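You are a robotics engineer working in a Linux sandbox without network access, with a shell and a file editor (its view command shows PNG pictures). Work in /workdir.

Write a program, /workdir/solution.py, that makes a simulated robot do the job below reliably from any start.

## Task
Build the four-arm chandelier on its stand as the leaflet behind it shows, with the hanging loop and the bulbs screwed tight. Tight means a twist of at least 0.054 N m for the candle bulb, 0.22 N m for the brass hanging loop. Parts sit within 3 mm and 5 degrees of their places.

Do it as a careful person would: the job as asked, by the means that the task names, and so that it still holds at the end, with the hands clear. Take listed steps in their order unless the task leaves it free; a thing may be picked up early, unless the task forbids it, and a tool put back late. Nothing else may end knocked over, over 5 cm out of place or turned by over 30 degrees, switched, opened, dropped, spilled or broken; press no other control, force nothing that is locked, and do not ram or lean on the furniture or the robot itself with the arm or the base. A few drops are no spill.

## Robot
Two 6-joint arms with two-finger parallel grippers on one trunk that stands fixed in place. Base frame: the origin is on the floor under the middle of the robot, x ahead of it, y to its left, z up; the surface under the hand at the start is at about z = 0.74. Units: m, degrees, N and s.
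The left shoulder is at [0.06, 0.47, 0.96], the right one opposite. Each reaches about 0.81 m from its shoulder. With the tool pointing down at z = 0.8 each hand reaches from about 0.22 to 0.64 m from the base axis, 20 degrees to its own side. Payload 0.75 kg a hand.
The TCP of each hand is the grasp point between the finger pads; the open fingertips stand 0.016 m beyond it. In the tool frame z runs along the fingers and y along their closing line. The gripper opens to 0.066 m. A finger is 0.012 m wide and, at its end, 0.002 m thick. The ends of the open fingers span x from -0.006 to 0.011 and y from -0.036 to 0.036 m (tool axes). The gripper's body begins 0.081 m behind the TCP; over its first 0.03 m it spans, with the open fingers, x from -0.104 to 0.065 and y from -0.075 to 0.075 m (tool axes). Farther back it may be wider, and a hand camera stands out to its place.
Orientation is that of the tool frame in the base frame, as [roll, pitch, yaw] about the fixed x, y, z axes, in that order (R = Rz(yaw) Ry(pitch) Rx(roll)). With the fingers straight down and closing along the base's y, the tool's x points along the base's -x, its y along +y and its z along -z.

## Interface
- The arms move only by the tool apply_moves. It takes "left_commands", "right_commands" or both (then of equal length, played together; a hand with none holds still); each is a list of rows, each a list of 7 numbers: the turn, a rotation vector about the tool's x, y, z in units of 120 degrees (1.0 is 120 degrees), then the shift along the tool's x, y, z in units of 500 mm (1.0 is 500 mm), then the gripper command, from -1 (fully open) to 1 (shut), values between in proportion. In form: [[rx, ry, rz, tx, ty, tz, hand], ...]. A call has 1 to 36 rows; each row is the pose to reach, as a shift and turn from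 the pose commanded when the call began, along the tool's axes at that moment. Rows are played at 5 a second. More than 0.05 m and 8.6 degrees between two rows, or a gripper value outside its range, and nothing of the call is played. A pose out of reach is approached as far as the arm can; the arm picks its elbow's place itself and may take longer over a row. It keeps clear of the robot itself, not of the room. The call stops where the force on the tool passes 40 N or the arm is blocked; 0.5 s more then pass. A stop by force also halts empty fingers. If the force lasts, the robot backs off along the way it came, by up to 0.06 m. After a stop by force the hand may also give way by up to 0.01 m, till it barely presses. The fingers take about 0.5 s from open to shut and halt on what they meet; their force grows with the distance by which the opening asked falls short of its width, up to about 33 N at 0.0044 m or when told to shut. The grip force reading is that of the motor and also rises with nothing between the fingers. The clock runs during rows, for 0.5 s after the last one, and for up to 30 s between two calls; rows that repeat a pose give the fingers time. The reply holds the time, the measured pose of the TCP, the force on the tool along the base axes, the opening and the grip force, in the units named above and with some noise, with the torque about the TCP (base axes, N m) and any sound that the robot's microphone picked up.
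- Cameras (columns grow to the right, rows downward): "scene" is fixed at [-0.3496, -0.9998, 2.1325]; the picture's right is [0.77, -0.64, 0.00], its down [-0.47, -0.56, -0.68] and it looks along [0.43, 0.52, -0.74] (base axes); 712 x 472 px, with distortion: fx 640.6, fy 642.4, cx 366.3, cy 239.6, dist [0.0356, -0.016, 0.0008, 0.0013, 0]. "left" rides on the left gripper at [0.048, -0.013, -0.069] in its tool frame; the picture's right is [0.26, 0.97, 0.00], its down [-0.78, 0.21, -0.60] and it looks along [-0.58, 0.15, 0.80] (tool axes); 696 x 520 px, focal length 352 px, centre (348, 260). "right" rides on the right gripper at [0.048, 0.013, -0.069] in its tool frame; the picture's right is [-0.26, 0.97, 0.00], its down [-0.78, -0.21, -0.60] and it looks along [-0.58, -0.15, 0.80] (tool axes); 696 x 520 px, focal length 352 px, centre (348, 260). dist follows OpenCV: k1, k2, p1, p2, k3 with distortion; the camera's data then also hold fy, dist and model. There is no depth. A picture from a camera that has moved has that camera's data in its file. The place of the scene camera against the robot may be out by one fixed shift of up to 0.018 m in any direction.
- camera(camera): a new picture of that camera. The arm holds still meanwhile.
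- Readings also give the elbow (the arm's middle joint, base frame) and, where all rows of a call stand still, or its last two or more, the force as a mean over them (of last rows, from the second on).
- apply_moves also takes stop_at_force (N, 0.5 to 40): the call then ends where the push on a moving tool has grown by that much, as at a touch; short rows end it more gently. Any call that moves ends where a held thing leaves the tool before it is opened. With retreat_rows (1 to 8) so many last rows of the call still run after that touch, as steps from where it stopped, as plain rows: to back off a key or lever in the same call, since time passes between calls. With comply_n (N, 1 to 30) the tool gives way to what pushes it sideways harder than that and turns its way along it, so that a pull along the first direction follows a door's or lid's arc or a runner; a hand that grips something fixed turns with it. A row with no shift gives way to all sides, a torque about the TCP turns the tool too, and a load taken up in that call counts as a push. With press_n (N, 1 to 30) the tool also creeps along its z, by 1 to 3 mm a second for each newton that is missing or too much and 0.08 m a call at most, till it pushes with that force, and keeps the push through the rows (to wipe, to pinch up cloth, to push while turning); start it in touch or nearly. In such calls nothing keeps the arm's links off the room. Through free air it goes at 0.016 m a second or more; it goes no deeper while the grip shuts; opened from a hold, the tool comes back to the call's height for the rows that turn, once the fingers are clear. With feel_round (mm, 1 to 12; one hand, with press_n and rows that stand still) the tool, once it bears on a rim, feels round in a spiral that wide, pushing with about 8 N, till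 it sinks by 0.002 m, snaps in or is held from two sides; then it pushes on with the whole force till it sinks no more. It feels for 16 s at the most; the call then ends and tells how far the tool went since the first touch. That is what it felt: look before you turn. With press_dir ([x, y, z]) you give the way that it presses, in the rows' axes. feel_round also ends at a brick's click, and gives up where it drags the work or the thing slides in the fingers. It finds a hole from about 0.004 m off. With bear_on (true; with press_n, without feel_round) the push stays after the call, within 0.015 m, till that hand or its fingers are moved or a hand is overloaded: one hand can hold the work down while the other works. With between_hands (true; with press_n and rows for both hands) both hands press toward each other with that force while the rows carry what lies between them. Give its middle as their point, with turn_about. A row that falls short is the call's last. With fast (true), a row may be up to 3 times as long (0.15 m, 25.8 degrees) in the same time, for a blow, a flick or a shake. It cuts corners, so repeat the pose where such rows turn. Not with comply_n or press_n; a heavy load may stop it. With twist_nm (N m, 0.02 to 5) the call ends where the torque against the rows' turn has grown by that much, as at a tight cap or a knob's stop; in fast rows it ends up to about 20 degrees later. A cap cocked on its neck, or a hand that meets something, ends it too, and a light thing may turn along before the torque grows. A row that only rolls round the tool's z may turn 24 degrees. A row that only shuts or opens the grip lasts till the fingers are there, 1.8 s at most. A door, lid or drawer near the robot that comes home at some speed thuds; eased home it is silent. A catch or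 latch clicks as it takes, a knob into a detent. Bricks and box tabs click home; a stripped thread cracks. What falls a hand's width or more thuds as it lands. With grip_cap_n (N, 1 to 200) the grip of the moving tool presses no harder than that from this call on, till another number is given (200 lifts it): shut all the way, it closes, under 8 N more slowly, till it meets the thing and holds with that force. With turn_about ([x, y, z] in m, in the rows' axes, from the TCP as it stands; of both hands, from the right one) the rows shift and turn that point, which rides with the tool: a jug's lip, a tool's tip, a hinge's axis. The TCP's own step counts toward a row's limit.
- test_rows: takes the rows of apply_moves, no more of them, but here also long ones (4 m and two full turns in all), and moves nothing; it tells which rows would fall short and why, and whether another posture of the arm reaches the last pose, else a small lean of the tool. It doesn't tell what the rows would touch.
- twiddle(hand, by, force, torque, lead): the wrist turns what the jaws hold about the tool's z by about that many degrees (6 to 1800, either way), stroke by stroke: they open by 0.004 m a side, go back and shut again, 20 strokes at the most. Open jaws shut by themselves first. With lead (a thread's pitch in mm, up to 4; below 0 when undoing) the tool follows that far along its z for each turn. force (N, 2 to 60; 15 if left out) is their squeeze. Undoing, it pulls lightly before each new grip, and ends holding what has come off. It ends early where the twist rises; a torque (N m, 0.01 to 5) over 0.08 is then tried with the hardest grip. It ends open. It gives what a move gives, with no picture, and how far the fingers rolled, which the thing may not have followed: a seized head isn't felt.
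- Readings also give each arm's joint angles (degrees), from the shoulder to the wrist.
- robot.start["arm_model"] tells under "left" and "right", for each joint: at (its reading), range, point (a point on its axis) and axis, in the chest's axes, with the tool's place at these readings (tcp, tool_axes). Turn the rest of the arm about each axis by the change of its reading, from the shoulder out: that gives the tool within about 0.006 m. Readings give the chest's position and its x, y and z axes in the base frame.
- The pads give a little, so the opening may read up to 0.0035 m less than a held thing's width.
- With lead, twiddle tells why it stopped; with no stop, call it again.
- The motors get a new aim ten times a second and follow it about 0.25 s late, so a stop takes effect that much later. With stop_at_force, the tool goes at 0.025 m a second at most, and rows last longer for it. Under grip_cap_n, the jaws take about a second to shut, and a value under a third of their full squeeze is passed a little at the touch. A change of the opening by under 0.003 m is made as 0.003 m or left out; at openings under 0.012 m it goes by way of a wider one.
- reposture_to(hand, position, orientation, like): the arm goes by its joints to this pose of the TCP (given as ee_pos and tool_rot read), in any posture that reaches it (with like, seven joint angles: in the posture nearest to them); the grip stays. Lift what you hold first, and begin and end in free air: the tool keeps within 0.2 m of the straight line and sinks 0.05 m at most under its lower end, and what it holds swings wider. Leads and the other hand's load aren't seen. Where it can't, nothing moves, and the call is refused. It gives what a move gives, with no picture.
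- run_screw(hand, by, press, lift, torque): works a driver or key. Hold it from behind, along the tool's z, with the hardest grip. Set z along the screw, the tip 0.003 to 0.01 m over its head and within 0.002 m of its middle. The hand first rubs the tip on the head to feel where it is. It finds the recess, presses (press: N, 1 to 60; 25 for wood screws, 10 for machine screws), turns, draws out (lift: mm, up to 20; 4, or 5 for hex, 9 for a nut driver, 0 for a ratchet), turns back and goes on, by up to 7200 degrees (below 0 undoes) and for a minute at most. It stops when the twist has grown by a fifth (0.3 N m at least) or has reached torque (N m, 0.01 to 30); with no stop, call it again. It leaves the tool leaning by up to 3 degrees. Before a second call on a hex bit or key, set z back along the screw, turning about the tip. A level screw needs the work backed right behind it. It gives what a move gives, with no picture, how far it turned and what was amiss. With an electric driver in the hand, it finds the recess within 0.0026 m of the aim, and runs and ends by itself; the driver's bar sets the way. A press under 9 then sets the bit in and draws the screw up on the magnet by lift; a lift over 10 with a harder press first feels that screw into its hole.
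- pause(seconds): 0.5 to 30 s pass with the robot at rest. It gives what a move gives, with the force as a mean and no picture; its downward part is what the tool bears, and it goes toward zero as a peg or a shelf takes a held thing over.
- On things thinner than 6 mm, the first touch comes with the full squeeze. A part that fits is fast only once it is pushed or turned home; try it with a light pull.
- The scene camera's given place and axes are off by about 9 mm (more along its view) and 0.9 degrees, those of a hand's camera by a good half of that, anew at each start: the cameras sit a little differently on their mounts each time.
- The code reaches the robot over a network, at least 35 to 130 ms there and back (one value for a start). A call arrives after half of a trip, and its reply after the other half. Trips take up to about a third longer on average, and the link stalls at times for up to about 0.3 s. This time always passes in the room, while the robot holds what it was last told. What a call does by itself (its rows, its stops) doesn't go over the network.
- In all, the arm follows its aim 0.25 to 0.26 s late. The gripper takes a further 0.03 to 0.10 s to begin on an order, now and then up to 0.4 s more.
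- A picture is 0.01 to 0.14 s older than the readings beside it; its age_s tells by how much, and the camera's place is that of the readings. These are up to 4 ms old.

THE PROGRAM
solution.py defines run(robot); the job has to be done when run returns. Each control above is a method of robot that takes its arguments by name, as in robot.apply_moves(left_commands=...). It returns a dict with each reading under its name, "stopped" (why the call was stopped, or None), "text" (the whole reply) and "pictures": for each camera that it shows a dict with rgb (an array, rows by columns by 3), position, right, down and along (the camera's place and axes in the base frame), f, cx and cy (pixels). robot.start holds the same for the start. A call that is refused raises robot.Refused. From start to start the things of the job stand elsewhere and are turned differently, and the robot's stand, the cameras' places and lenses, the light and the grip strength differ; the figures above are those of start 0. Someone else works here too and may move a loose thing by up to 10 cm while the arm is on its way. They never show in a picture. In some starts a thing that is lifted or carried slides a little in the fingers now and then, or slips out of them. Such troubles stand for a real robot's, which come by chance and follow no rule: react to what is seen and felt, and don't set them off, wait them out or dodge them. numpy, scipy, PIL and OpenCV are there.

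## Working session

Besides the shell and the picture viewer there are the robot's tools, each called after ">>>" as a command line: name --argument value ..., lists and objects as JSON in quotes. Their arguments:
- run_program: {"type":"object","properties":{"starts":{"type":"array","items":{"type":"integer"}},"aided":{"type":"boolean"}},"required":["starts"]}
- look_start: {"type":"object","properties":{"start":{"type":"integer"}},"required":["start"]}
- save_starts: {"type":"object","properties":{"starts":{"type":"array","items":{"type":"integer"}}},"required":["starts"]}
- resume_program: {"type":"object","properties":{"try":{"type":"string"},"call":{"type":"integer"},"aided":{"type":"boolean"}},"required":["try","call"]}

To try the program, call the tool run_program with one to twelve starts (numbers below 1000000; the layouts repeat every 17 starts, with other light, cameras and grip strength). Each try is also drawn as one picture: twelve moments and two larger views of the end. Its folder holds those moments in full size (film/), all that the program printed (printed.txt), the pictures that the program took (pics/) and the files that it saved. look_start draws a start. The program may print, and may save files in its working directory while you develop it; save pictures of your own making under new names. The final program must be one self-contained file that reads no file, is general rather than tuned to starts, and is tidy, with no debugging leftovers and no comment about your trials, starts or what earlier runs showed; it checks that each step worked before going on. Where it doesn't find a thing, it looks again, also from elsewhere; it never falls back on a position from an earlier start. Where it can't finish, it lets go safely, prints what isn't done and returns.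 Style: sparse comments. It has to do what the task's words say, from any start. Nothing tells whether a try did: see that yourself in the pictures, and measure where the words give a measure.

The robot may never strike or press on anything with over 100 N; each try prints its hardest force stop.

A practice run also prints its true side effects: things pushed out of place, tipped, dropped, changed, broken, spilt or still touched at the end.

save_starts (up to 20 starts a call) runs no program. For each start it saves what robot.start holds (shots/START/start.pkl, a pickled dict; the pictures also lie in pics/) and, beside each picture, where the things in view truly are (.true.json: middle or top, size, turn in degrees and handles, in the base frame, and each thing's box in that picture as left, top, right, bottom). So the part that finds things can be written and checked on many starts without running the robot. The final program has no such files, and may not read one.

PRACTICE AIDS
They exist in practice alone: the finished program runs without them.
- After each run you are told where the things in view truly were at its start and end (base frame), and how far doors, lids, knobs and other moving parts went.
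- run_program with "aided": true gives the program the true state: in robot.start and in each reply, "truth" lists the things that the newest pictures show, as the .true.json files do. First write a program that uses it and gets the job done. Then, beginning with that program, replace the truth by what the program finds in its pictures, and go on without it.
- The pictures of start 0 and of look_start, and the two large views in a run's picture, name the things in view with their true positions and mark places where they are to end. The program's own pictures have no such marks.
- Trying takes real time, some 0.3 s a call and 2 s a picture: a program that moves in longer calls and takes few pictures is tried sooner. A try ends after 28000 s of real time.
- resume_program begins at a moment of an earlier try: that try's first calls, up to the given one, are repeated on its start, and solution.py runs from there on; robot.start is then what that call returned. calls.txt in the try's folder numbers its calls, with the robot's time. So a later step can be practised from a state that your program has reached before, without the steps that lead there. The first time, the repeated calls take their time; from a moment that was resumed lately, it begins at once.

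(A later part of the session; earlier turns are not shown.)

>>> run_program --starts '[0]' --aided true

```text
start 0: the program ran to its end; ended at 11 s after 14 calls; force stops 0; side effects: none; picture: runs/003_start0/film.png
truly, at the start (base frame, m): brass chandelier body middle [0.365, -0.016, 0.848], turned -28.0 degrees; curved brass arm middle [0.331, 0.257, 0.793], turned -90.0 degrees; brass drip pan middle [0.3, -0.258, 0.759], turned -111.0 degrees; ivory candle sleeve middle [0.447, -0.297, 0.772], turned -80.0 degrees; curved brass arm middle [0.406, 0.257, 0.793], turned -90.0 degrees; brass drip pan middle [0.405, -0.24, 0.759], turned -90.0 degrees; ivory candle sleeve middle [0.589, -0.323, 0.772], turned -104.0 degrees; curved brass arm middle [0.481, 0.257, 0.793], turned -90.0 degrees; brass drip pan middle [0.48, -0.24, 0.759], turned -90.0 degrees; ivory candle sleeve middle [0.43, -0.47, 0.76], turned -177.0 degrees; curved brass arm middle [0.554, 0.257, 0.793], turned -90.0 degrees; brass drip pan middle [0.556, -0.024, 0.759], turned 109.0 degrees; ivory candle sleeve middle [0.583, -0.466, 0.76], turned -61.0 degrees; brass clamping plate middle [0.33, 0.13, 0.758], turned -90.0 degrees; teal baluster middle [0.405, 0.13, 0.778], turned -90.0 degrees; amber bead middle [0.441, -0.172, 0.767], turned -51.0 degrees
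truly, at the end (base frame, m): brass chandelier body middle [0.365, -0.016, 0.848], turned -28.0 degrees; curved brass arm middle [0.331, 0.257, 0.793], turned -90.0 degrees; brass drip pan middle [0.3, -0.258, 0.759], turned -111.0 degrees; ivory candle sleeve middle [0.447, -0.297, 0.772], turned -80.0 degrees; curved brass arm middle [0.406, 0.257, 0.793], turned -90.0 degrees; brass drip pan middle [0.405, -0.24, 0.759], turned -90.0 degrees; ivory candle sleeve middle [0.589, -0.323, 0.772], turned -104.0 degrees; curved brass arm middle [0.481, 0.257, 0.793], turned -90.0 degrees; brass drip pan middle [0.48, -0.24, 0.759], turned -90.0 degrees; ivory candle sleeve middle [0.43, -0.47, 0.76], turned -177.0 degrees; curved brass arm middle [0.554, 0.257, 0.793], turned -90.0 degrees; brass drip pan middle [0.556, -0.024, 0.759], turned 109.0 degrees; ivory candle sleeve middle [0.583, -0.466, 0.76], turned -61.0 degrees; brass clamping plate middle [0.33, 0.13, 0.758], turned -90.0 degrees; teal baluster middle [0.405, 0.13, 0.778], turned -90.0 degrees; amber bead middle [0.441, -0.172, 0.767], turned -51.0 degrees
['Refused', 'start']
GO left [0.35 0.2  1.05] n 5 real 1.27 [] err [ 0.0026 -0.0042 -0.0056] [ 0.3  0.4 -0.2] None
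t: 1.6
left_ee_pos: [0.3526, 0.1958, 1.0444]
left_tool_rot: [179.7, -0.4, 179.8]
left_ft_force: [12.3, -11.4, 3.8]
left_wrist_torque: [-0.23, -0.27, 0.07]
left_width: 0.0661
left_grip_force: 0.1
left_joint angles: [43.1, 8.4, 0.0, 82.4, 0.1, 89.7, 42.9]
left_elbow: [0.135, 0.3999, 1.248]
right_ee_pos: [0.3212, -0.2677, 1.1175]
right_tool_rot: [-179.7, -0.4, -180.0]
right_ft_force: [0.6, 1.3, 1.8]
right_wrist_torque: [-0.13, 0.0, 0.0]
right_width: 0.0661
right_grip_force: 0.0
right_joint angles: [37.7, -4.3, 0.0, 84.0, 0.1, 100.8, 37.7]
right_elbow: [0.089, -0.447, 1.2639]
left joints allow a turn about the tool's z of: [210.0, -130.0]
chest position: [-0.0001, -0.0002, 0.96]
chest axes: [[1.0, 0.0, 0.0], [0.0, 1.0, 0.0], [0.0, 0.0, 1.0]]
dict_keys(['stopped', 'text', 't', 'left_ee_pos', 'left_tool_rot', 'left_ft_force', 'left_wrist_torque', 'left_width', 'left_grip_force', 'left_joint angles', 'left_elbow', 'right_ee_pos', 'right_tool_rot', 'right_ft_force', 'right_wrist_torque', 'right_width', 'right_grip_force', 'right_joint angles', 'right_elbow', "left joints allow a turn about the tool's z of", 'chest position', 'chest axes', 'truth', 'pictures'])
GO right [ 0.52 -0.05  1.08] n 10 real 1.99 [] err [-0.0598 -0.0662  0.0115] [ 0.11  4.6  -0.18] None
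cam 1.328202724456787 dict_keys(['stopped', 'text', 'taken', 'truth', 'pictures']) taken
GO right [0.62 0.   1.02] n 5 real 0.74 [] err [-0.1553 -0.1126  0.0671] [ 0.22  9.3  -0.25] None
cam 0.9937236309051514 dict_keys(['stopped', 'text', 'taken', 'truth', 'pictures']) taken
GO right [ 0.62 -0.1   1.02] n 4 real 1.43 [] err [-0.1526 -0.1094  0.0506] [-0.78 10.4  -0.1 ] None
cam 1.631608009338379 dict_keys(['stopped', 'text', 'taken', 'truth', 'pictures']) taken
GO right [ 0.62 -0.2   1.02] n 4 real 1.31 [] err [-0.1513 -0.1103  0.0532] [-0.29 10.5  -0.08] None
cam 1.0780580043792725 dict_keys(['stopped', 'text', 'taken', 'truth', 'pictures']) taken
GO right [ 0.62 -0.18  0.95] n 3 real 1.31 [] err [-0.1651 -0.1146  0.0713] [ 0.51  8.3  -0.11] None
cam 1.1058666706085205 dict_keys(['stopped', 'text', 'taken', 'truth', 'pictures']) taken
GO right [ 0.6  -0.05  1.  ] n 5 real 1.42 [] err [-0.1565 -0.1156  0.0697] [ 0.12  8.9  -0.31] None
cam 1.3163409233093262 dict_keys(['stopped', 'text', 'taken', 'truth', 'pictures']) taken
```

```bash
cd /workdir; ls -R runs/003_start0; cat runs/003_start0/calls.txt
```

```text
runs/003_start0:
calls.txt
film
film.png
pics
printed.txt
solution.py

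runs/003_start0/film:
00_0s.png
01_0s.png
02_6s.png
03_6s.png
04_6s.png
05_6s.png
06_11s.png
07_11s.png
08_11s.png
09_11s.png
10_11s.png
11_11s.png

runs/003_start0/pics:
000_left.json
000_left.png
000_right.json
000_right.png
000_scene.json
000_scene.png
003_right.json
003_right.png
005_right.json
005_right.png
008_right.json
008_right.png
010_right.json
010_right.png
012_right.json
012_right.png
014_right.json
014_right.png
015_scene.json
015_scene.png
1 1.6 s apply_moves
2 3.9 s apply_moves
3 3.9 s camera
4 4.7 s apply_moves
5 4.8 s camera
6 6.4 s apply_moves
7 6.4 s camera
8 7.8 s apply_moves
9 7.8 s camera
10 9.1 s apply_moves
11 9.2 s camera
12 10.8 s apply_moves
13 10.8 s camera
14 10.9 s camera
```

View /workdir/runs/003_start0/film.png

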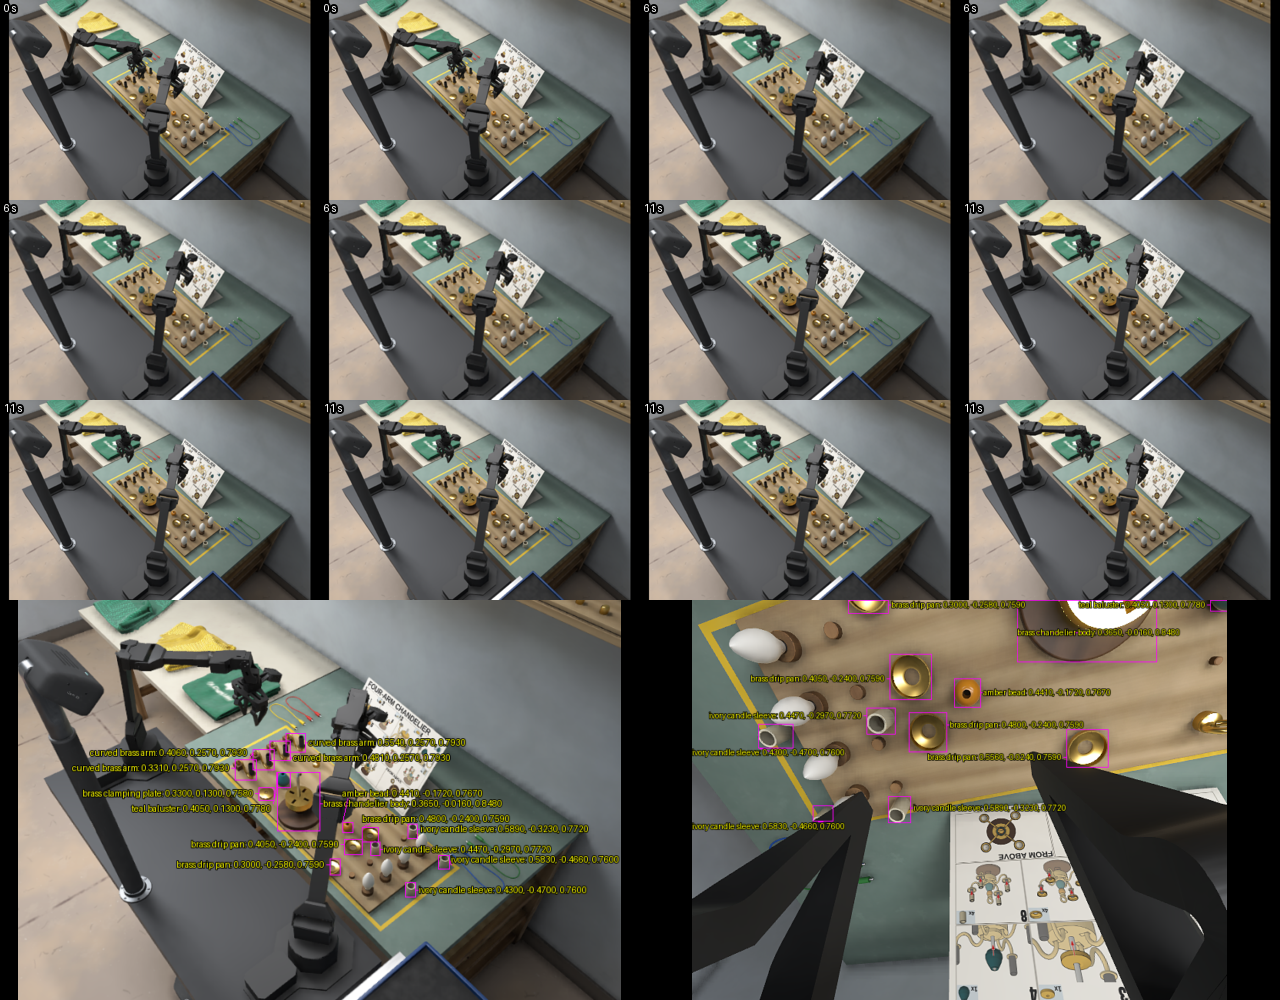

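```bash
cd /workdir; cat > tmp/kin.py <<'E'
import pickle,numpy as np
from scipy.spatial.transform import Rotation as Rot
np.set_printoptions(precision=4,suppress=True,linewidth=160)
for i in [0,1,9]:
  s=pickle.load(open(f'shots/{i}/start.pkl','rb'))
  for side in ['left','right']:
    m=s['arm_model'][side]
    P=np.array(m['point']);A=np.array(m['axis']);T=np.array(m['tcp']);R=np.array(m['tool_axes']).T
    # to zero pose
    for j in range(6,-1,-1):
        if j==2: continue
        r=Rot.from_rotvec(A[j]/np.linalg.norm(A[j])*np.radians(-m['at'][j])).as_matrix()
        for k in range(j+1,7):
            P[k]=P[j]+r@(P[k]-P[j]);A[k]=r@A[k]
        T=P[j]+r@(T-P[j]);R=r@R
    print(side);print(np.hstack([P,A]));print(T);print(R)
E
python3 tmp/kin.py | head -60
```

```text
left
[[ 0.06    0.47   -0.048   0.      0.     -1.    ]
 [ 0.06    0.47    0.     -0.      1.      0.    ]
 [ 0.06    0.47    0.      0.      0.      0.    ]
 [ 0.1195  0.47    0.3    -0.      1.      0.    ]
 [ 0.1195  0.47    0.5    -0.      0.0001 -1.    ]
 [ 0.1195  0.47    0.6    -0.0001  1.      0.    ]
 [ 0.1195  0.4699  0.7047  0.      0.     -1.    ]]
[0.1194 0.47   0.7997]
[[ 1.      0.0006 -0.0008]
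 [-0.0006  1.     -0.    ]
 [ 0.0008  0.      1.    ]]
right
[[ 0.06   -0.47   -0.0481  0.      0.      1.    ]
 [ 0.06   -0.47    0.     -0.      1.      0.    ]
 [ 0.06   -0.47    0.      0.      0.      0.    ]
 [ 0.1196 -0.47    0.3    -0.      1.     -0.    ]
 [ 0.1196 -0.47    0.5     0.0001  0.      1.    ]
 [ 0.1196 -0.47    0.6    -0.0001  1.     -0.    ]
 [ 0.1196 -0.47    0.7047  0.0001  0.      1.    ]]
[ 0.1195 -0.47    0.7997]
[[ 1.     -0.0009 -0.0007]
 [ 0.0009  1.      0.    ]
 [ 0.0007 -0.      1.    ]]
left
[[ 0.06    0.47   -0.0481  0.      0.     -1.    ]
 [ 0.06    0.47    0.     -0.0001  1.      0.    ]
 [ 0.06    0.47    0.      0.      0.      0.    ]
 [ 0.1195  0.47    0.3    -0.0001  1.     -0.    ]
 [ 0.1195  0.47    0.5     0.      0.     -1.0001]
 [ 0.1196  0.47    0.6    -0.      1.      0.    ]
 [ 0.1197  0.47    0.7048  0.     -0.     -1.    ]]
[0.1196 0.47   0.7998]
[[ 1.      0.0007 -0.0008]
 [-0.0007  1.      0.    ]
 [ 0.0008 -0.      1.    ]]
right
[[ 0.06   -0.47   -0.048   0.      0.      1.    ]
 [ 0.06   -0.47   -0.     -0.      1.      0.    ]
 [ 0.06   -0.47   -0.      0.      0.      0.    ]
 [ 0.1196 -0.47    0.3    -0.      1.     -0.    ]
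 [ 0.1196 -0.47    0.4999  0.0001 -0.      1.    ]
 [ 0.1196 -0.47    0.6    -0.      0.9999  0.0001]
 [ 0.1196 -0.4701  0.7047  0.0001 -0.      1.    ]]
[ 0.1196 -0.47    0.7997]
[[ 1.     -0.0009 -0.0007]
 [ 0.0008  1.     -0.    ]
 [ 0.0007  0.      1.    ]]
left
[[ 0.06    0.47   -0.0481  0.      0.     -1.    ]
 [ 0.06    0.47    0.     -0.      1.0001  0.    ]
 [ 0.06    0.47    0.      0.      0.      0.    ]
 [ 0.1196  0.47    0.3    -0.      1.0001  0.    ]
 [ 0.1196  0.47    0.5    -0.      0.     -1.    ]
 [ 0.1196  0.47    0.6    -0.      1.      0.    ]
 [ 0.1196  0.47    0.7047 -0.0001  0.     -1.    ]]
[0.1196 0.47   0.7997]
[[ 1.      0.0008 -0.0007]
 [-0.0007  1.     -0.    ]
 [ 0.0008  0.      1.    ]]
```

```bash
cd /workdir; mkdir -p dev; cat > dev/base0.py <<'E'
import numpy as np, time, pickle
from scipy.spatial.transform import Rotation as Rot
np.set_printoptions(precision=4,suppress=True,linewidth=160)
def Rrpy(r): return Rot.from_euler('xyz',r,degrees=True).as_matrix()
DOWN=np.diag([-1.,1,-1])
def Rz(a): return Rot.from_euler('z',a,degrees=True).as_matrix()
def Ry(a): return Rot.from_euler('y',a,degrees=True).as_matrix()
def Rx(a): return Rot.from_euler('x',a,degrees=True).as_matrix()
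SH={'left':np.array([.06,.47,.96]),'right':np.array([.06,-.47,.96])}
L1=np.hypot(.0595,.3);A1=np.degrees(np.arctan2(.0595,.3))
def ik(side,p,R):
    w=np.array(p)-R[:,2]*.1997-SH[side]
    d=np.linalg.norm(w)
    if d>L1+.3-.002: return None
    q1=np.degrees(np.arctan2(w[1],w[0]))
    e=np.degrees(np.arccos((d*d-L1*L1-.09)/(2*L1*.3)))
    q4=e+A1
    q2=np.degrees(np.arctan2(np.hypot(w[0],w[1]),w[2])-np.arctan2(.3*np.sin(np.radians(e)),L1+.3*np.cos(np.radians(e))))-A1
    M=(Rz(q1)@Ry(q2+q4)).T@R
    q5,q6,q7=Rot.from_matrix(M).as_euler('ZYZ',degrees=True)
    s=-1 if side=='left' else 1
    return np.array([s*q1,q2,q4,s*q5,q6,s*q7])
class Arm:
    def __init__(s,robot,side):
        s.robot=robot;s.side=side
        s.p=np.array(robot.start[side+'_ee_pos']);s.R=Rrpy(robot.start[side+'_tool_rot']);s.g=-1
    def go(s,p,R,g=None,hold=0,**kw):
        if g is None:g=s.g
        q=ik(s.side,p,R)
        if q is None: print('UNREACH',p);return None
        d=s.R.T@(np.array(p)-s.p);rv=Rot.from_matrix(s.R.T@R).as_rotvec(degrees=True)
        n=int(max(1,np.ceil(np.linalg.norm(d)/0.03),np.ceil(np.linalg.norm(rv)/7)))
        rows=[[*(rv*k/n/120),*(d*k/n/.5),g] for k in range(1,n+1)]
        rows+=[rows[-1]]*hold
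        rows=[[float(x) for x in r] for r in rows]
        t=time.time()
        r=s.robot.apply_moves(**{s.side+'_commands':rows},**kw)
        s.p=np.array(p,float);s.R=R;s.g=g;s.last=r
        print('GO',s.side,np.round(p,4),'n',n,'real',round(time.time()-t,2),'err',np.round(np.array(r[s.side+'_ee_pos'])-s.p,4),np.round(Rot.from_matrix(Rrpy(r[s.side+'_tool_rot'])@R.T).as_rotvec(degrees=True),2),r['stopped'],q.round(0),r[s.side+'_joint angles'],r[s.side+'_ft_force'],r[s.side+'_width'])
        return r
E
cat dev/base0.py > solution.py; cat >> solution.py <<'E'
def run(robot):
    L=Arm(robot,'left');Rr=Arm(robot,'right')
    L.go([0.3,0.3,1.05],DOWN)
    for p,a,yaw in [([0.50,-0.15,1.05],-40,0),([0.56,-0.12,1.02],-45,0),([0.60,-0.19,1.0],-45,0),([0.60,-0.09,1.0],-45,0),([0.59,-0.0,1.0],-45,15),([0.56,-0.0,0.93],-45,15),([0.56,-0.09,0.93],-45,0),([0.56,-0.19,0.93],-45,0),([0.54,-0.17,0.87],-45,0)]:
        r=Rr.go(p,Rz(yaw+15)@Ry(a)@DOWN)
        robot.camera(camera='right')
    Rr.go([0.45,-0.25,1.05],Ry(-20)@DOWN)
E
```

```text
(no output)
```

>>> run_program --starts '[0]'

```text
start 0: the program ran to its end; ended at 17 s after 20 calls; force stops 0; side effects: none; picture: runs/004_start0/film.png
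truly, at the start (base frame, m): brass chandelier body middle [0.365, -0.016, 0.848], turned -28.0 degrees; curved brass arm middle [0.331, 0.257, 0.793], turned -90.0 degrees; brass drip pan middle [0.3, -0.258, 0.759], turned -111.0 degrees; ivory candle sleeve middle [0.447, -0.297, 0.772], turned -80.0 degrees; curved brass arm middle [0.406, 0.257, 0.793], turned -90.0 degrees; brass drip pan middle [0.405, -0.24, 0.759], turned -90.0 degrees; ivory candle sleeve middle [0.589, -0.323, 0.772], turned -104.0 degrees; curved brass arm middle [0.481, 0.257, 0.793], turned -90.0 degrees; brass drip pan middle [0.48, -0.24, 0.759], turned -90.0 degrees; ivory candle sleeve middle [0.43, -0.47, 0.76], turned -177.0 degrees; curved brass arm middle [0.554, 0.257, 0.793], turned -90.0 degrees; brass drip pan middle [0.556, -0.024, 0.759], turned 109.0 degrees; ivory candle sleeve middle [0.583, -0.466, 0.76], turned -61.0 degrees; brass clamping plate middle [0.33, 0.13, 0.758], turned -90.0 degrees; teal baluster middle [0.405, 0.13, 0.778], turned -90.0 degrees; amber bead middle [0.441, -0.172, 0.767], turned -51.0 degrees
truly, at the end (base frame, m): brass chandelier body middle [0.365, -0.016, 0.848], turned -28.0 degrees; curved brass arm middle [0.331, 0.257, 0.793], turned -90.0 degrees; brass drip pan middle [0.3, -0.258, 0.759], turned -111.0 degrees; ivory candle sleeve middle [0.447, -0.297, 0.772], turned -80.0 degrees; curved brass arm middle [0.406, 0.257, 0.793], turned -90.0 degrees; brass drip pan middle [0.405, -0.24, 0.759], turned -90.0 degrees; ivory candle sleeve middle [0.589, -0.323, 0.772], turned -104.0 degrees; curved brass arm middle [0.481, 0.257, 0.793], turned -90.0 degrees; brass drip pan middle [0.48, -0.24, 0.759], turned -90.0 degrees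; ivory candle sleeve middle [0.43, -0.47, 0.76], turned -177.0 degrees; curved brass arm middle [0.554, 0.257, 0.793], turned -90.0 degrees; brass drip pan middle [0.556, -0.024, 0.759], turned 109.0 degrees; ivory candle sleeve middle [0.583, -0.466, 0.76], turned -61.0 degrees; brass clamping plate middle [0.33, 0.13, 0.758], turned -90.0 degrees; teal baluster middle [0.405, 0.13, 0.778], turned -90.0 degrees; amber bead middle [0.441, -0.172, 0.767], turned -51.0 degrees
GO left [0.3  0.3  1.05] n 8 real 1.38 err [ 0.0014 -0.004  -0.0018] [-0.2  0.2  0. ] None [ 35. -12. 105.  -0.  87.  35.] [35.6, -11.5, 0.0, 105.0, 0.3, 86.7, 35.5] [10.3, -7.5, 3.6] 0.0661
GO right [ 0.5  -0.15  1.05] n 8 real 1.3 err [-0.0031 -0.0041  0.0007] [-0.25  0.66 -0.26] None [ 42.  14.  83. -23.  49.  37.] [42.1, 13.0, 0.0, 83.4, -22.4, 49.8, 36.6] [-9.9, -9.9, -2.0] 0.0661
GO right [ 0.56 -0.12  1.02] n 3 real 0.75 err [-0.0042 -0.0014 -0.0013] [-0.22  0.56 -0.17] None [ 41.  26.  73. -27.  43.  39.] [40.9, 25.0, 0.0, 73.6, -26.7, 43.3, 39.3] [-13.7, -10.7, -3.0] 0.0661
GO right [ 0.6  -0.19  1.  ] n 3 real 0.77 err [-0.0001  0.0014 -0.0044] [-0.22  0.56 -0.27] None [ 31.  25.  78. -20.  35.  28.] [31.3, 25.2, 0.0, 77.9, -20.2, 35.5, 28.6] [7.2, 4.6, 3.6] 0.0661
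GO right [ 0.6  -0.09  1.  ] n 4 real 0.91 err [-0.0005 -0.0017 -0.0004] [ 0.06  0.33 -0.06] None [ 40.  38.  56. -25.  47.  36.] [40.2, 37.5, 0.0, 56.3, -24.2, 47.0, 35.7] [-16.9, -15.0, -4.1] 0.0661
GO right [ 0.59 -0.    1.  ] n 4 real 0.97 err [ 0.0024 -0.0021  0.0001] [-0.33  0.15 -0.31] None [ 44.  53.  29. -12.  55.  17.] [44.2, 53.5, 0.0, 26.5, -12.4, 56.9, 17.1] [1.3, 1.0, 2.9] 0.0661
GO right [ 0.56 -0.    0.93] n 3 real 0.78 err [ 0.0009 -0.0032 -0.0287] [-1.93  1.88 -0.29] None [ 47.  45.  56. -20.  37.  28.] [46.4, 48.0, 0.0, 54.9, -19.4, 37.6, 27.5] [20.4, 20.5, -4.3] 0.0661
GO right [ 0.56 -0.09  0.93] n 3 real 1.09 err [-0.0007  0.0005 -0.0223] [-1.38  1.48  0.1 ] None [ 43.  34.  76. -37.  34.  53.] [43.5, 36.6, 0.0, 75.4, -36.6, 34.3, 52.4] [14.2, 14.1, -4.0] 0.0661
GO right [ 0.56 -0.19  0.93] n 4 real 1.21 err [ 0.0007  0.0008 -0.0183] [-1.19  1.64 -0.2 ] None [ 34.  23.  95. -36.  23.  48.] [33.9, 25.4, 0.0, 94.1, -36.1, 23.2, 47.5] [14.4, 10.2, -4.2] 0.0661
GO right [ 0.54 -0.17  0.87] n 3 real 1.03 err [ 0.0031 -0.0013  0.0074] [ 0.4  -0.41 -0.52] None [ 37.  29.  99. -60.  18.  75.] [37.2, 28.0, 0.0, 98.8, -58.4, 18.7, 73.5] [0.8, 1.5, 4.8] 0.0661
GO right [ 0.45 -0.25  1.05] n 8 real 1.74 err [ 0.0001  0.0008 -0.0151] [-0.85  1.4  -0.1 ] None [ 34.   6.  87. -12.  71.  37.] [34.4, 7.3, 0.0, 87.6, -11.7, 70.5, 36.8] [-0.1, 1.4, -7.3] 0.0661
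```

```bash
cd /workdir; cat > dev/mont.py <<'E'
import sys,cv2,numpy as np
def mont(files,out,cols=3,rot=False,scale=1.0,crop=None):
    ims=[]
    for f in files:
        im=cv2.imread(f) if isinstance(f,str) else f
        if crop: im=im[crop[1]:crop[3],crop[0]:crop[2]]
        if rot: im=im[::-1,::-1]
        im=cv2.resize(im,None,fx=scale,fy=scale,interpolation=cv2.INTER_CUBIC if scale>1 else cv2.INTER_AREA)
        if isinstance(f,str): cv2.putText(im,f.split('/')[-1][:-4],(5,18),0,.6,(0,0,255),2)
        ims.append(im)
    h=max(i.shape[0] for i in ims);w=max(i.shape[1] for i in ims)
    ims=[np.pad(i,((0,h-i.shape[0]),(0,w-i.shape[1]),(0,0))) for i in ims]
    while len(ims)%cols: ims.append(ims[0]*0)
    cv2.imwrite(out,np.vstack([np.hstack(ims[r:r+cols]) for r in range(0,len(ims),cols)]))
if __name__=='__main__':
    import argparse
    a=argparse.ArgumentParser();a.add_argument('files',nargs='+');a.add_argument('-o',default='tmp/m.jpg');a.add_argument('-c',type=int,default=3);a.add_argument('-r',action='store_true');a.add_argument('-s',type=float,default=1);a.add_argument('-k',type=int,nargs=4)
    a=a.parse_args();mont(a.files,a.o,a.c,a.r,a.s,a.k)
E
python3 dev/mont.py $(ls runs/004_start0/pics/*right.png | tail -9) -r -s 0.9
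```

```text
(no output)
```

View /workdir/tmp/m.jpg

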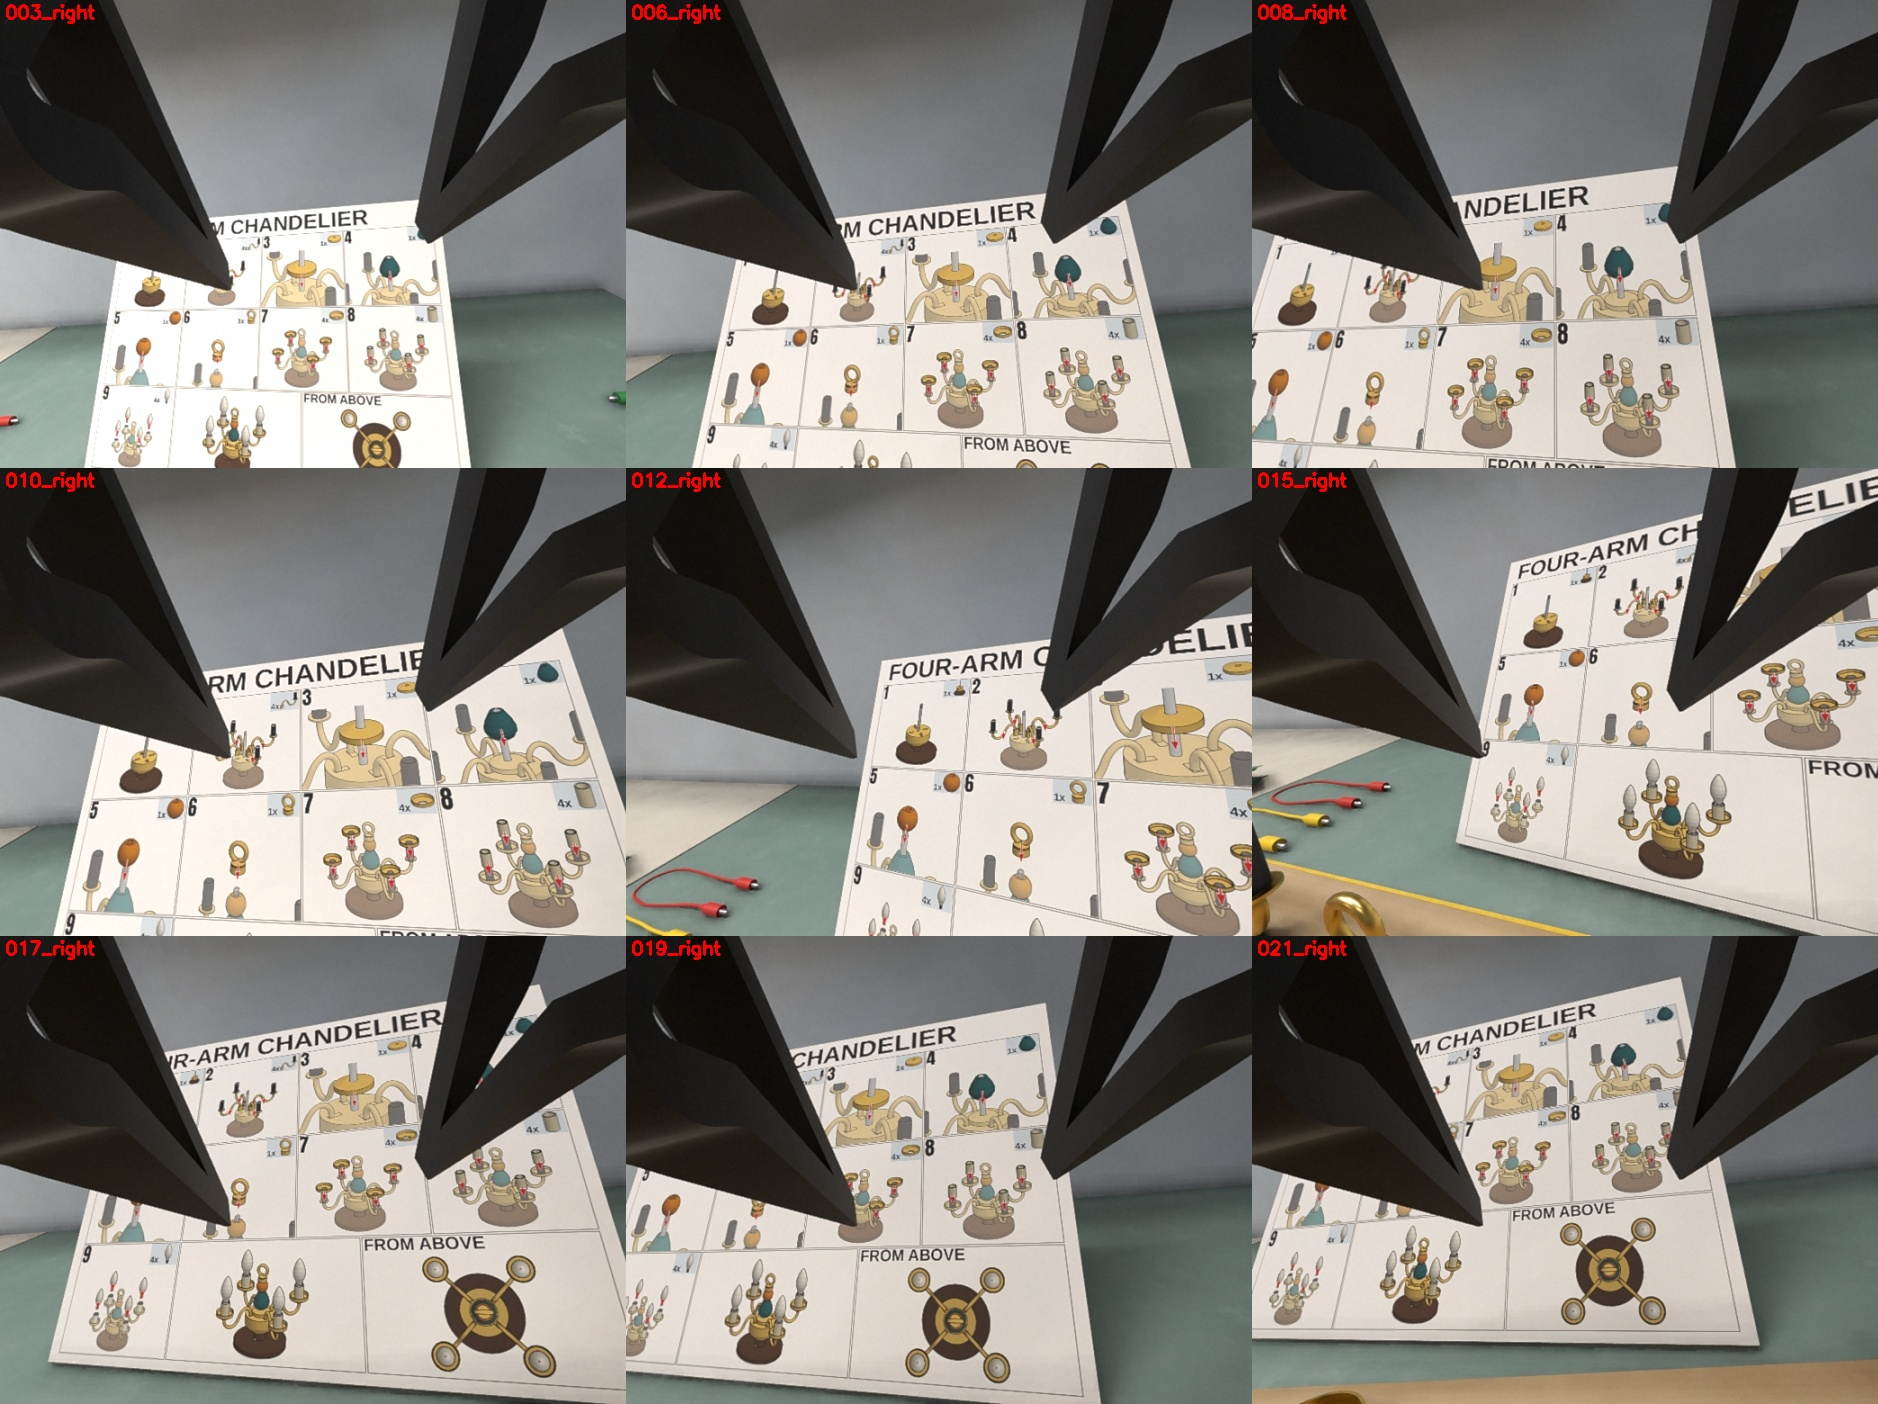

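```bash
cd /workdir; cat dev/base0.py > solution.py; cat >> solution.py <<'E'
def run(robot):
    L=Arm(robot,'left');Rr=Arm(robot,'right')
    log=[]
    def snap(a):
        c=robot.camera(camera=a.side);log.append((a.side,{k:v for k,v in a.last.items() if k!='pictures'},c['truth'],{k:v for k,v in c['pictures'][a.side].items() if k!='rgb'}))
    for p,a,yaw in [([0.36,0.2,0.95],0,0),([0.34,0.225,0.88],0,-30),([0.3,0.23,0.87],-20,0),([0.26,0.23,0.83],-45,0),([0.26,0.27,0.81],-50,-20),([0.26,0.23,0.9],-20,0),([0.35,0.12,0.87],0,-30),([0.3,0.12,0.83],-30,-10),([0.45,0.14,0.87],0,-30),([0.52,0.13,0.82],-20,-30),([0.5,0.15,0.8],-45,-30),([0.5,0.15,0.9],-30,-30),([0.3,0.3,1.05],0,0)]:
        L.go(p,Rz(yaw)@Ry(a)@DOWN,hold=2)
        snap(L)
    for p,a,yaw in [([0.35,-0.1,1.0],0,45),([0.36,-0.03,0.99],0,45),([0.33,-0.07,0.93],-10,45),([0.31,-0.09,0.9],-30,45),([0.30,-0.1,0.84],-45,45),([0.3,-0.15,0.92],-20,45),([0.4,-0.24,0.82],0,20),([0.36,-0.26,0.80],-40,20),([0.35,-0.3,0.9],0,0),([0.35,-0.39,0.9],0,0),([0.27,-0.4,0.87],-30,0),([0.26,-0.4,0.82],-45,0),([0.3,-0.3,1.0],0,0)]:
        Rr.go(p,Rz(yaw)@Ry(a)@DOWN,hold=2)
        snap(Rr)
    pickle.dump(log,open('log.pkl','wb'))
    R=Rz(30)@DOWN
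    for tgt in [[0.42,-0.2,0.95],[0.42,-0.2,0.9],[0.35,-0.25,0.98]]:
        print('---')
        tgt=np.array(tgt)
        r=Rr.go(tgt,R)
        for k in range(2): r=Rr.go(tgt,R)
        for k in range(6):
            r=Rr.go(Rr.p+tgt-np.array(r['right_ee_pos']),R); print('   res',np.array(r['right_ee_pos'])-tgt)
E
```

```text
(no output)
```

>>> run_program --starts '[0]' --aided true

```text
start 0: the program ran to its end; ended at 76 s after 79 calls; force stops 0; side effects: none; picture: runs/005_start0/film.png
truly, at the start (base frame, m): brass chandelier body middle [0.365, -0.016, 0.848], turned -28.0 degrees; curved brass arm middle [0.331, 0.257, 0.793], turned -90.0 degrees; brass drip pan middle [0.3, -0.258, 0.759], turned -111.0 degrees; ivory candle sleeve middle [0.447, -0.297, 0.772], turned -80.0 degrees; curved brass arm middle [0.406, 0.257, 0.793], turned -90.0 degrees; brass drip pan middle [0.405, -0.24, 0.759], turned -90.0 degrees; ivory candle sleeve middle [0.589, -0.323, 0.772], turned -104.0 degrees; curved brass arm middle [0.481, 0.257, 0.793], turned -90.0 degrees; brass drip pan middle [0.48, -0.24, 0.759], turned -90.0 degrees; ivory candle sleeve middle [0.43, -0.47, 0.76], turned -177.0 degrees; curved brass arm middle [0.554, 0.257, 0.793], turned -90.0 degrees; brass drip pan middle [0.556, -0.024, 0.759], turned 109.0 degrees; ivory candle sleeve middle [0.583, -0.466, 0.76], turned -61.0 degrees; brass clamping plate middle [0.33, 0.13, 0.758], turned -90.0 degrees; teal baluster middle [0.405, 0.13, 0.778], turned -90.0 degrees; amber bead middle [0.441, -0.172, 0.767], turned -51.0 degrees
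truly, at the end (base frame, m): brass chandelier body middle [0.365, -0.016, 0.848], turned -28.0 degrees; curved brass arm middle [0.332, 0.257, 0.793], turned -90.0 degrees; brass drip pan middle [0.3, -0.258, 0.759], turned -111.0 degrees; ivory candle sleeve middle [0.447, -0.297, 0.772], turned -80.0 degrees; curved brass arm middle [0.407, 0.257, 0.793], turned -90.0 degrees; brass drip pan middle [0.4, -0.247, 0.759], turned -95.0 degrees; ivory candle sleeve middle [0.589, -0.323, 0.772], turned -104.0 degrees; curved brass arm middle [0.482, 0.257, 0.793], turned -90.0 degrees; brass drip pan middle [0.48, -0.24, 0.759], turned -90.0 degrees; ivory candle sleeve middle [0.43, -0.47, 0.76], turned -177.0 degrees; curved brass arm middle [0.557, 0.257, 0.793], turned -87.0 degrees; brass drip pan middle [0.556, -0.024, 0.759], turned 109.0 degrees; ivory candle sleeve middle [0.583, -0.466, 0.76], turned -61.0 degrees; brass clamping plate middle [0.33, 0.13, 0.758], turned -90.0 degrees; teal baluster middle [0.405, 0.13, 0.778], turned -90.0 degrees; amber bead middle [0.441, -0.172, 0.767], turned -51.0 degrees
.0661
   res [-0.0007  0.      0.0007]
GO right [ 0.3358 -0.265   0.9484] n 1 real 0.72 err [ 0.0832  0.0647 -0.0483] [ 2.22 16.18 -0.74] None [ 37.   1. 111.   0.  68.   7.] [32.3, 31.0, 0.0, 77.3, 10.5, 84.4, 0.7] [16.9, 11.3, -1.8] 0.0661
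   res [-0.001  -0.0003  0.0001]
GO right [ 0.3368 -0.2647  0.9483] n 1 real 0.7 err [ 0.0822  0.0644 -0.0481] [ 2.22 16.18 -0.74] None [ 37.   1. 110.  -0.  68.   7.] [32.3, 31.0, 0.0, 77.3, 10.5, 84.4, 0.7] [4.8, 2.6, -4.7] 0.0661
   res [-0.001  -0.0003  0.0002]
---
GO right [ 0.35 -0.25  0.98] n 2 real 0.9 err [ 0.0897  0.0631 -0.0389] [ 3.24 14.6  -0.38] None [ 37.   3. 102.   0.  75.   7.] [32.3, 32.7, 0.0, 66.1, 10.5, 91.9, 2.0] [-15.9, -10.7, -2.4] 0.0661
GO right [ 0.35 -0.25  0.98] n 1 real 0.68 err [ 0.0901  0.0633 -0.0385] [ 3.24 14.6  -0.38] None [ 37.   3. 102.   0.  75.   7.] [32.3, 32.8, 0.0, 65.8, 10.5, 92.1, 2.0] [-16.7, -11.1, -3.5] 0.0661
GO right [ 0.35 -0.25  0.98] n 1 real 1.43 err [ 0.0902  0.0634 -0.0384] [ 3.24 14.6  -0.38] None [ 37.   3. 102.   0.  75.   7.] [32.3, 32.8, 0.0, 65.8, 10.5, 92.1, 2.0] [-16.0, -10.1, -3.1] 0.0661
GO right [ 0.2598 -0.3134  1.0184] n 4 real 1.3 err [ 0.106   0.0662 -0.0298] [ 2.75 15.68 -0.7 ] None [ 38. -19. 118.   0.  81.   8.] [30.6, 12.7, 0.0, 88.7, 10.4, 90.9, 0.3] [13.0, 8.9, -0.3] 0.0661
   res [0.0158 0.0028 0.0086]
GO right [ 0.244  -0.3162  1.0098] n 1 real 0.71 err [ 0.1047  0.0632 -0.0251] [ 2.44 15.97 -0.62] None [ 40. -22. 122.  -0.  80.  10.] [31.2, 9.9, 0.0, 93.4, 10.4, 89.2, 0.5] [14.5, 8.6, 1.5] 0.0661
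   res [-0.0013 -0.003   0.0047]
GO right [ 0.2453 -0.3132  1.0051] n 1 real 0.71 err [ 0.1029  0.0626 -0.0226] [ 2.56 15.58 -0.58] None [ 40. -21. 122.  -0.  79.  10.] [31.6, 9.8, 0.0, 93.9, 10.4, 88.4, 0.7] [12.6, 6.1, 3.4] 0.0661
   res [-0.0018 -0.0006  0.0025]
GO right [ 0.2471 -0.3126  1.0026] n 1 real 0.7 err [ 0.1012  0.0627 -0.021 ] [ 2.68 15.41 -0.66] None [ 40. -21. 122.   0.  79.  10.] [31.7, 9.8, 0.0, 94.1, 10.4, 87.9, 0.8] [9.4, 5.4, 2.8] 0.0661
   res [-0.0017  0.0001  0.0016]
GO right [ 0.2488 -0.3127  1.001 ] n 1 real 0.73 err [ 0.1     0.0632 -0.0201] [ 2.83 15.15 -0.63] None [ 40. -20. 122.  -0.  78.  10.] [31.7, 9.7, 0.0, 94.2, 10.4, 87.6, 0.8] [8.9, 6.0, 3.7] 0.0661
   res [-0.0012  0.0005  0.0009]
GO right [ 0.25   -0.3132  1.0001] n 1 real 1.43 err [ 0.0988  0.0637 -0.0194] [ 2.83 15.15 -0.63] None [ 40. -20. 122.  -0.  78.  10.] [31.7, 9.7, 0.0, 94.2, 10.4, 87.6, 0.7] [4.4, 3.2, 1.7] 0.0661
   res [-0.0012  0.0005  0.0007]
```

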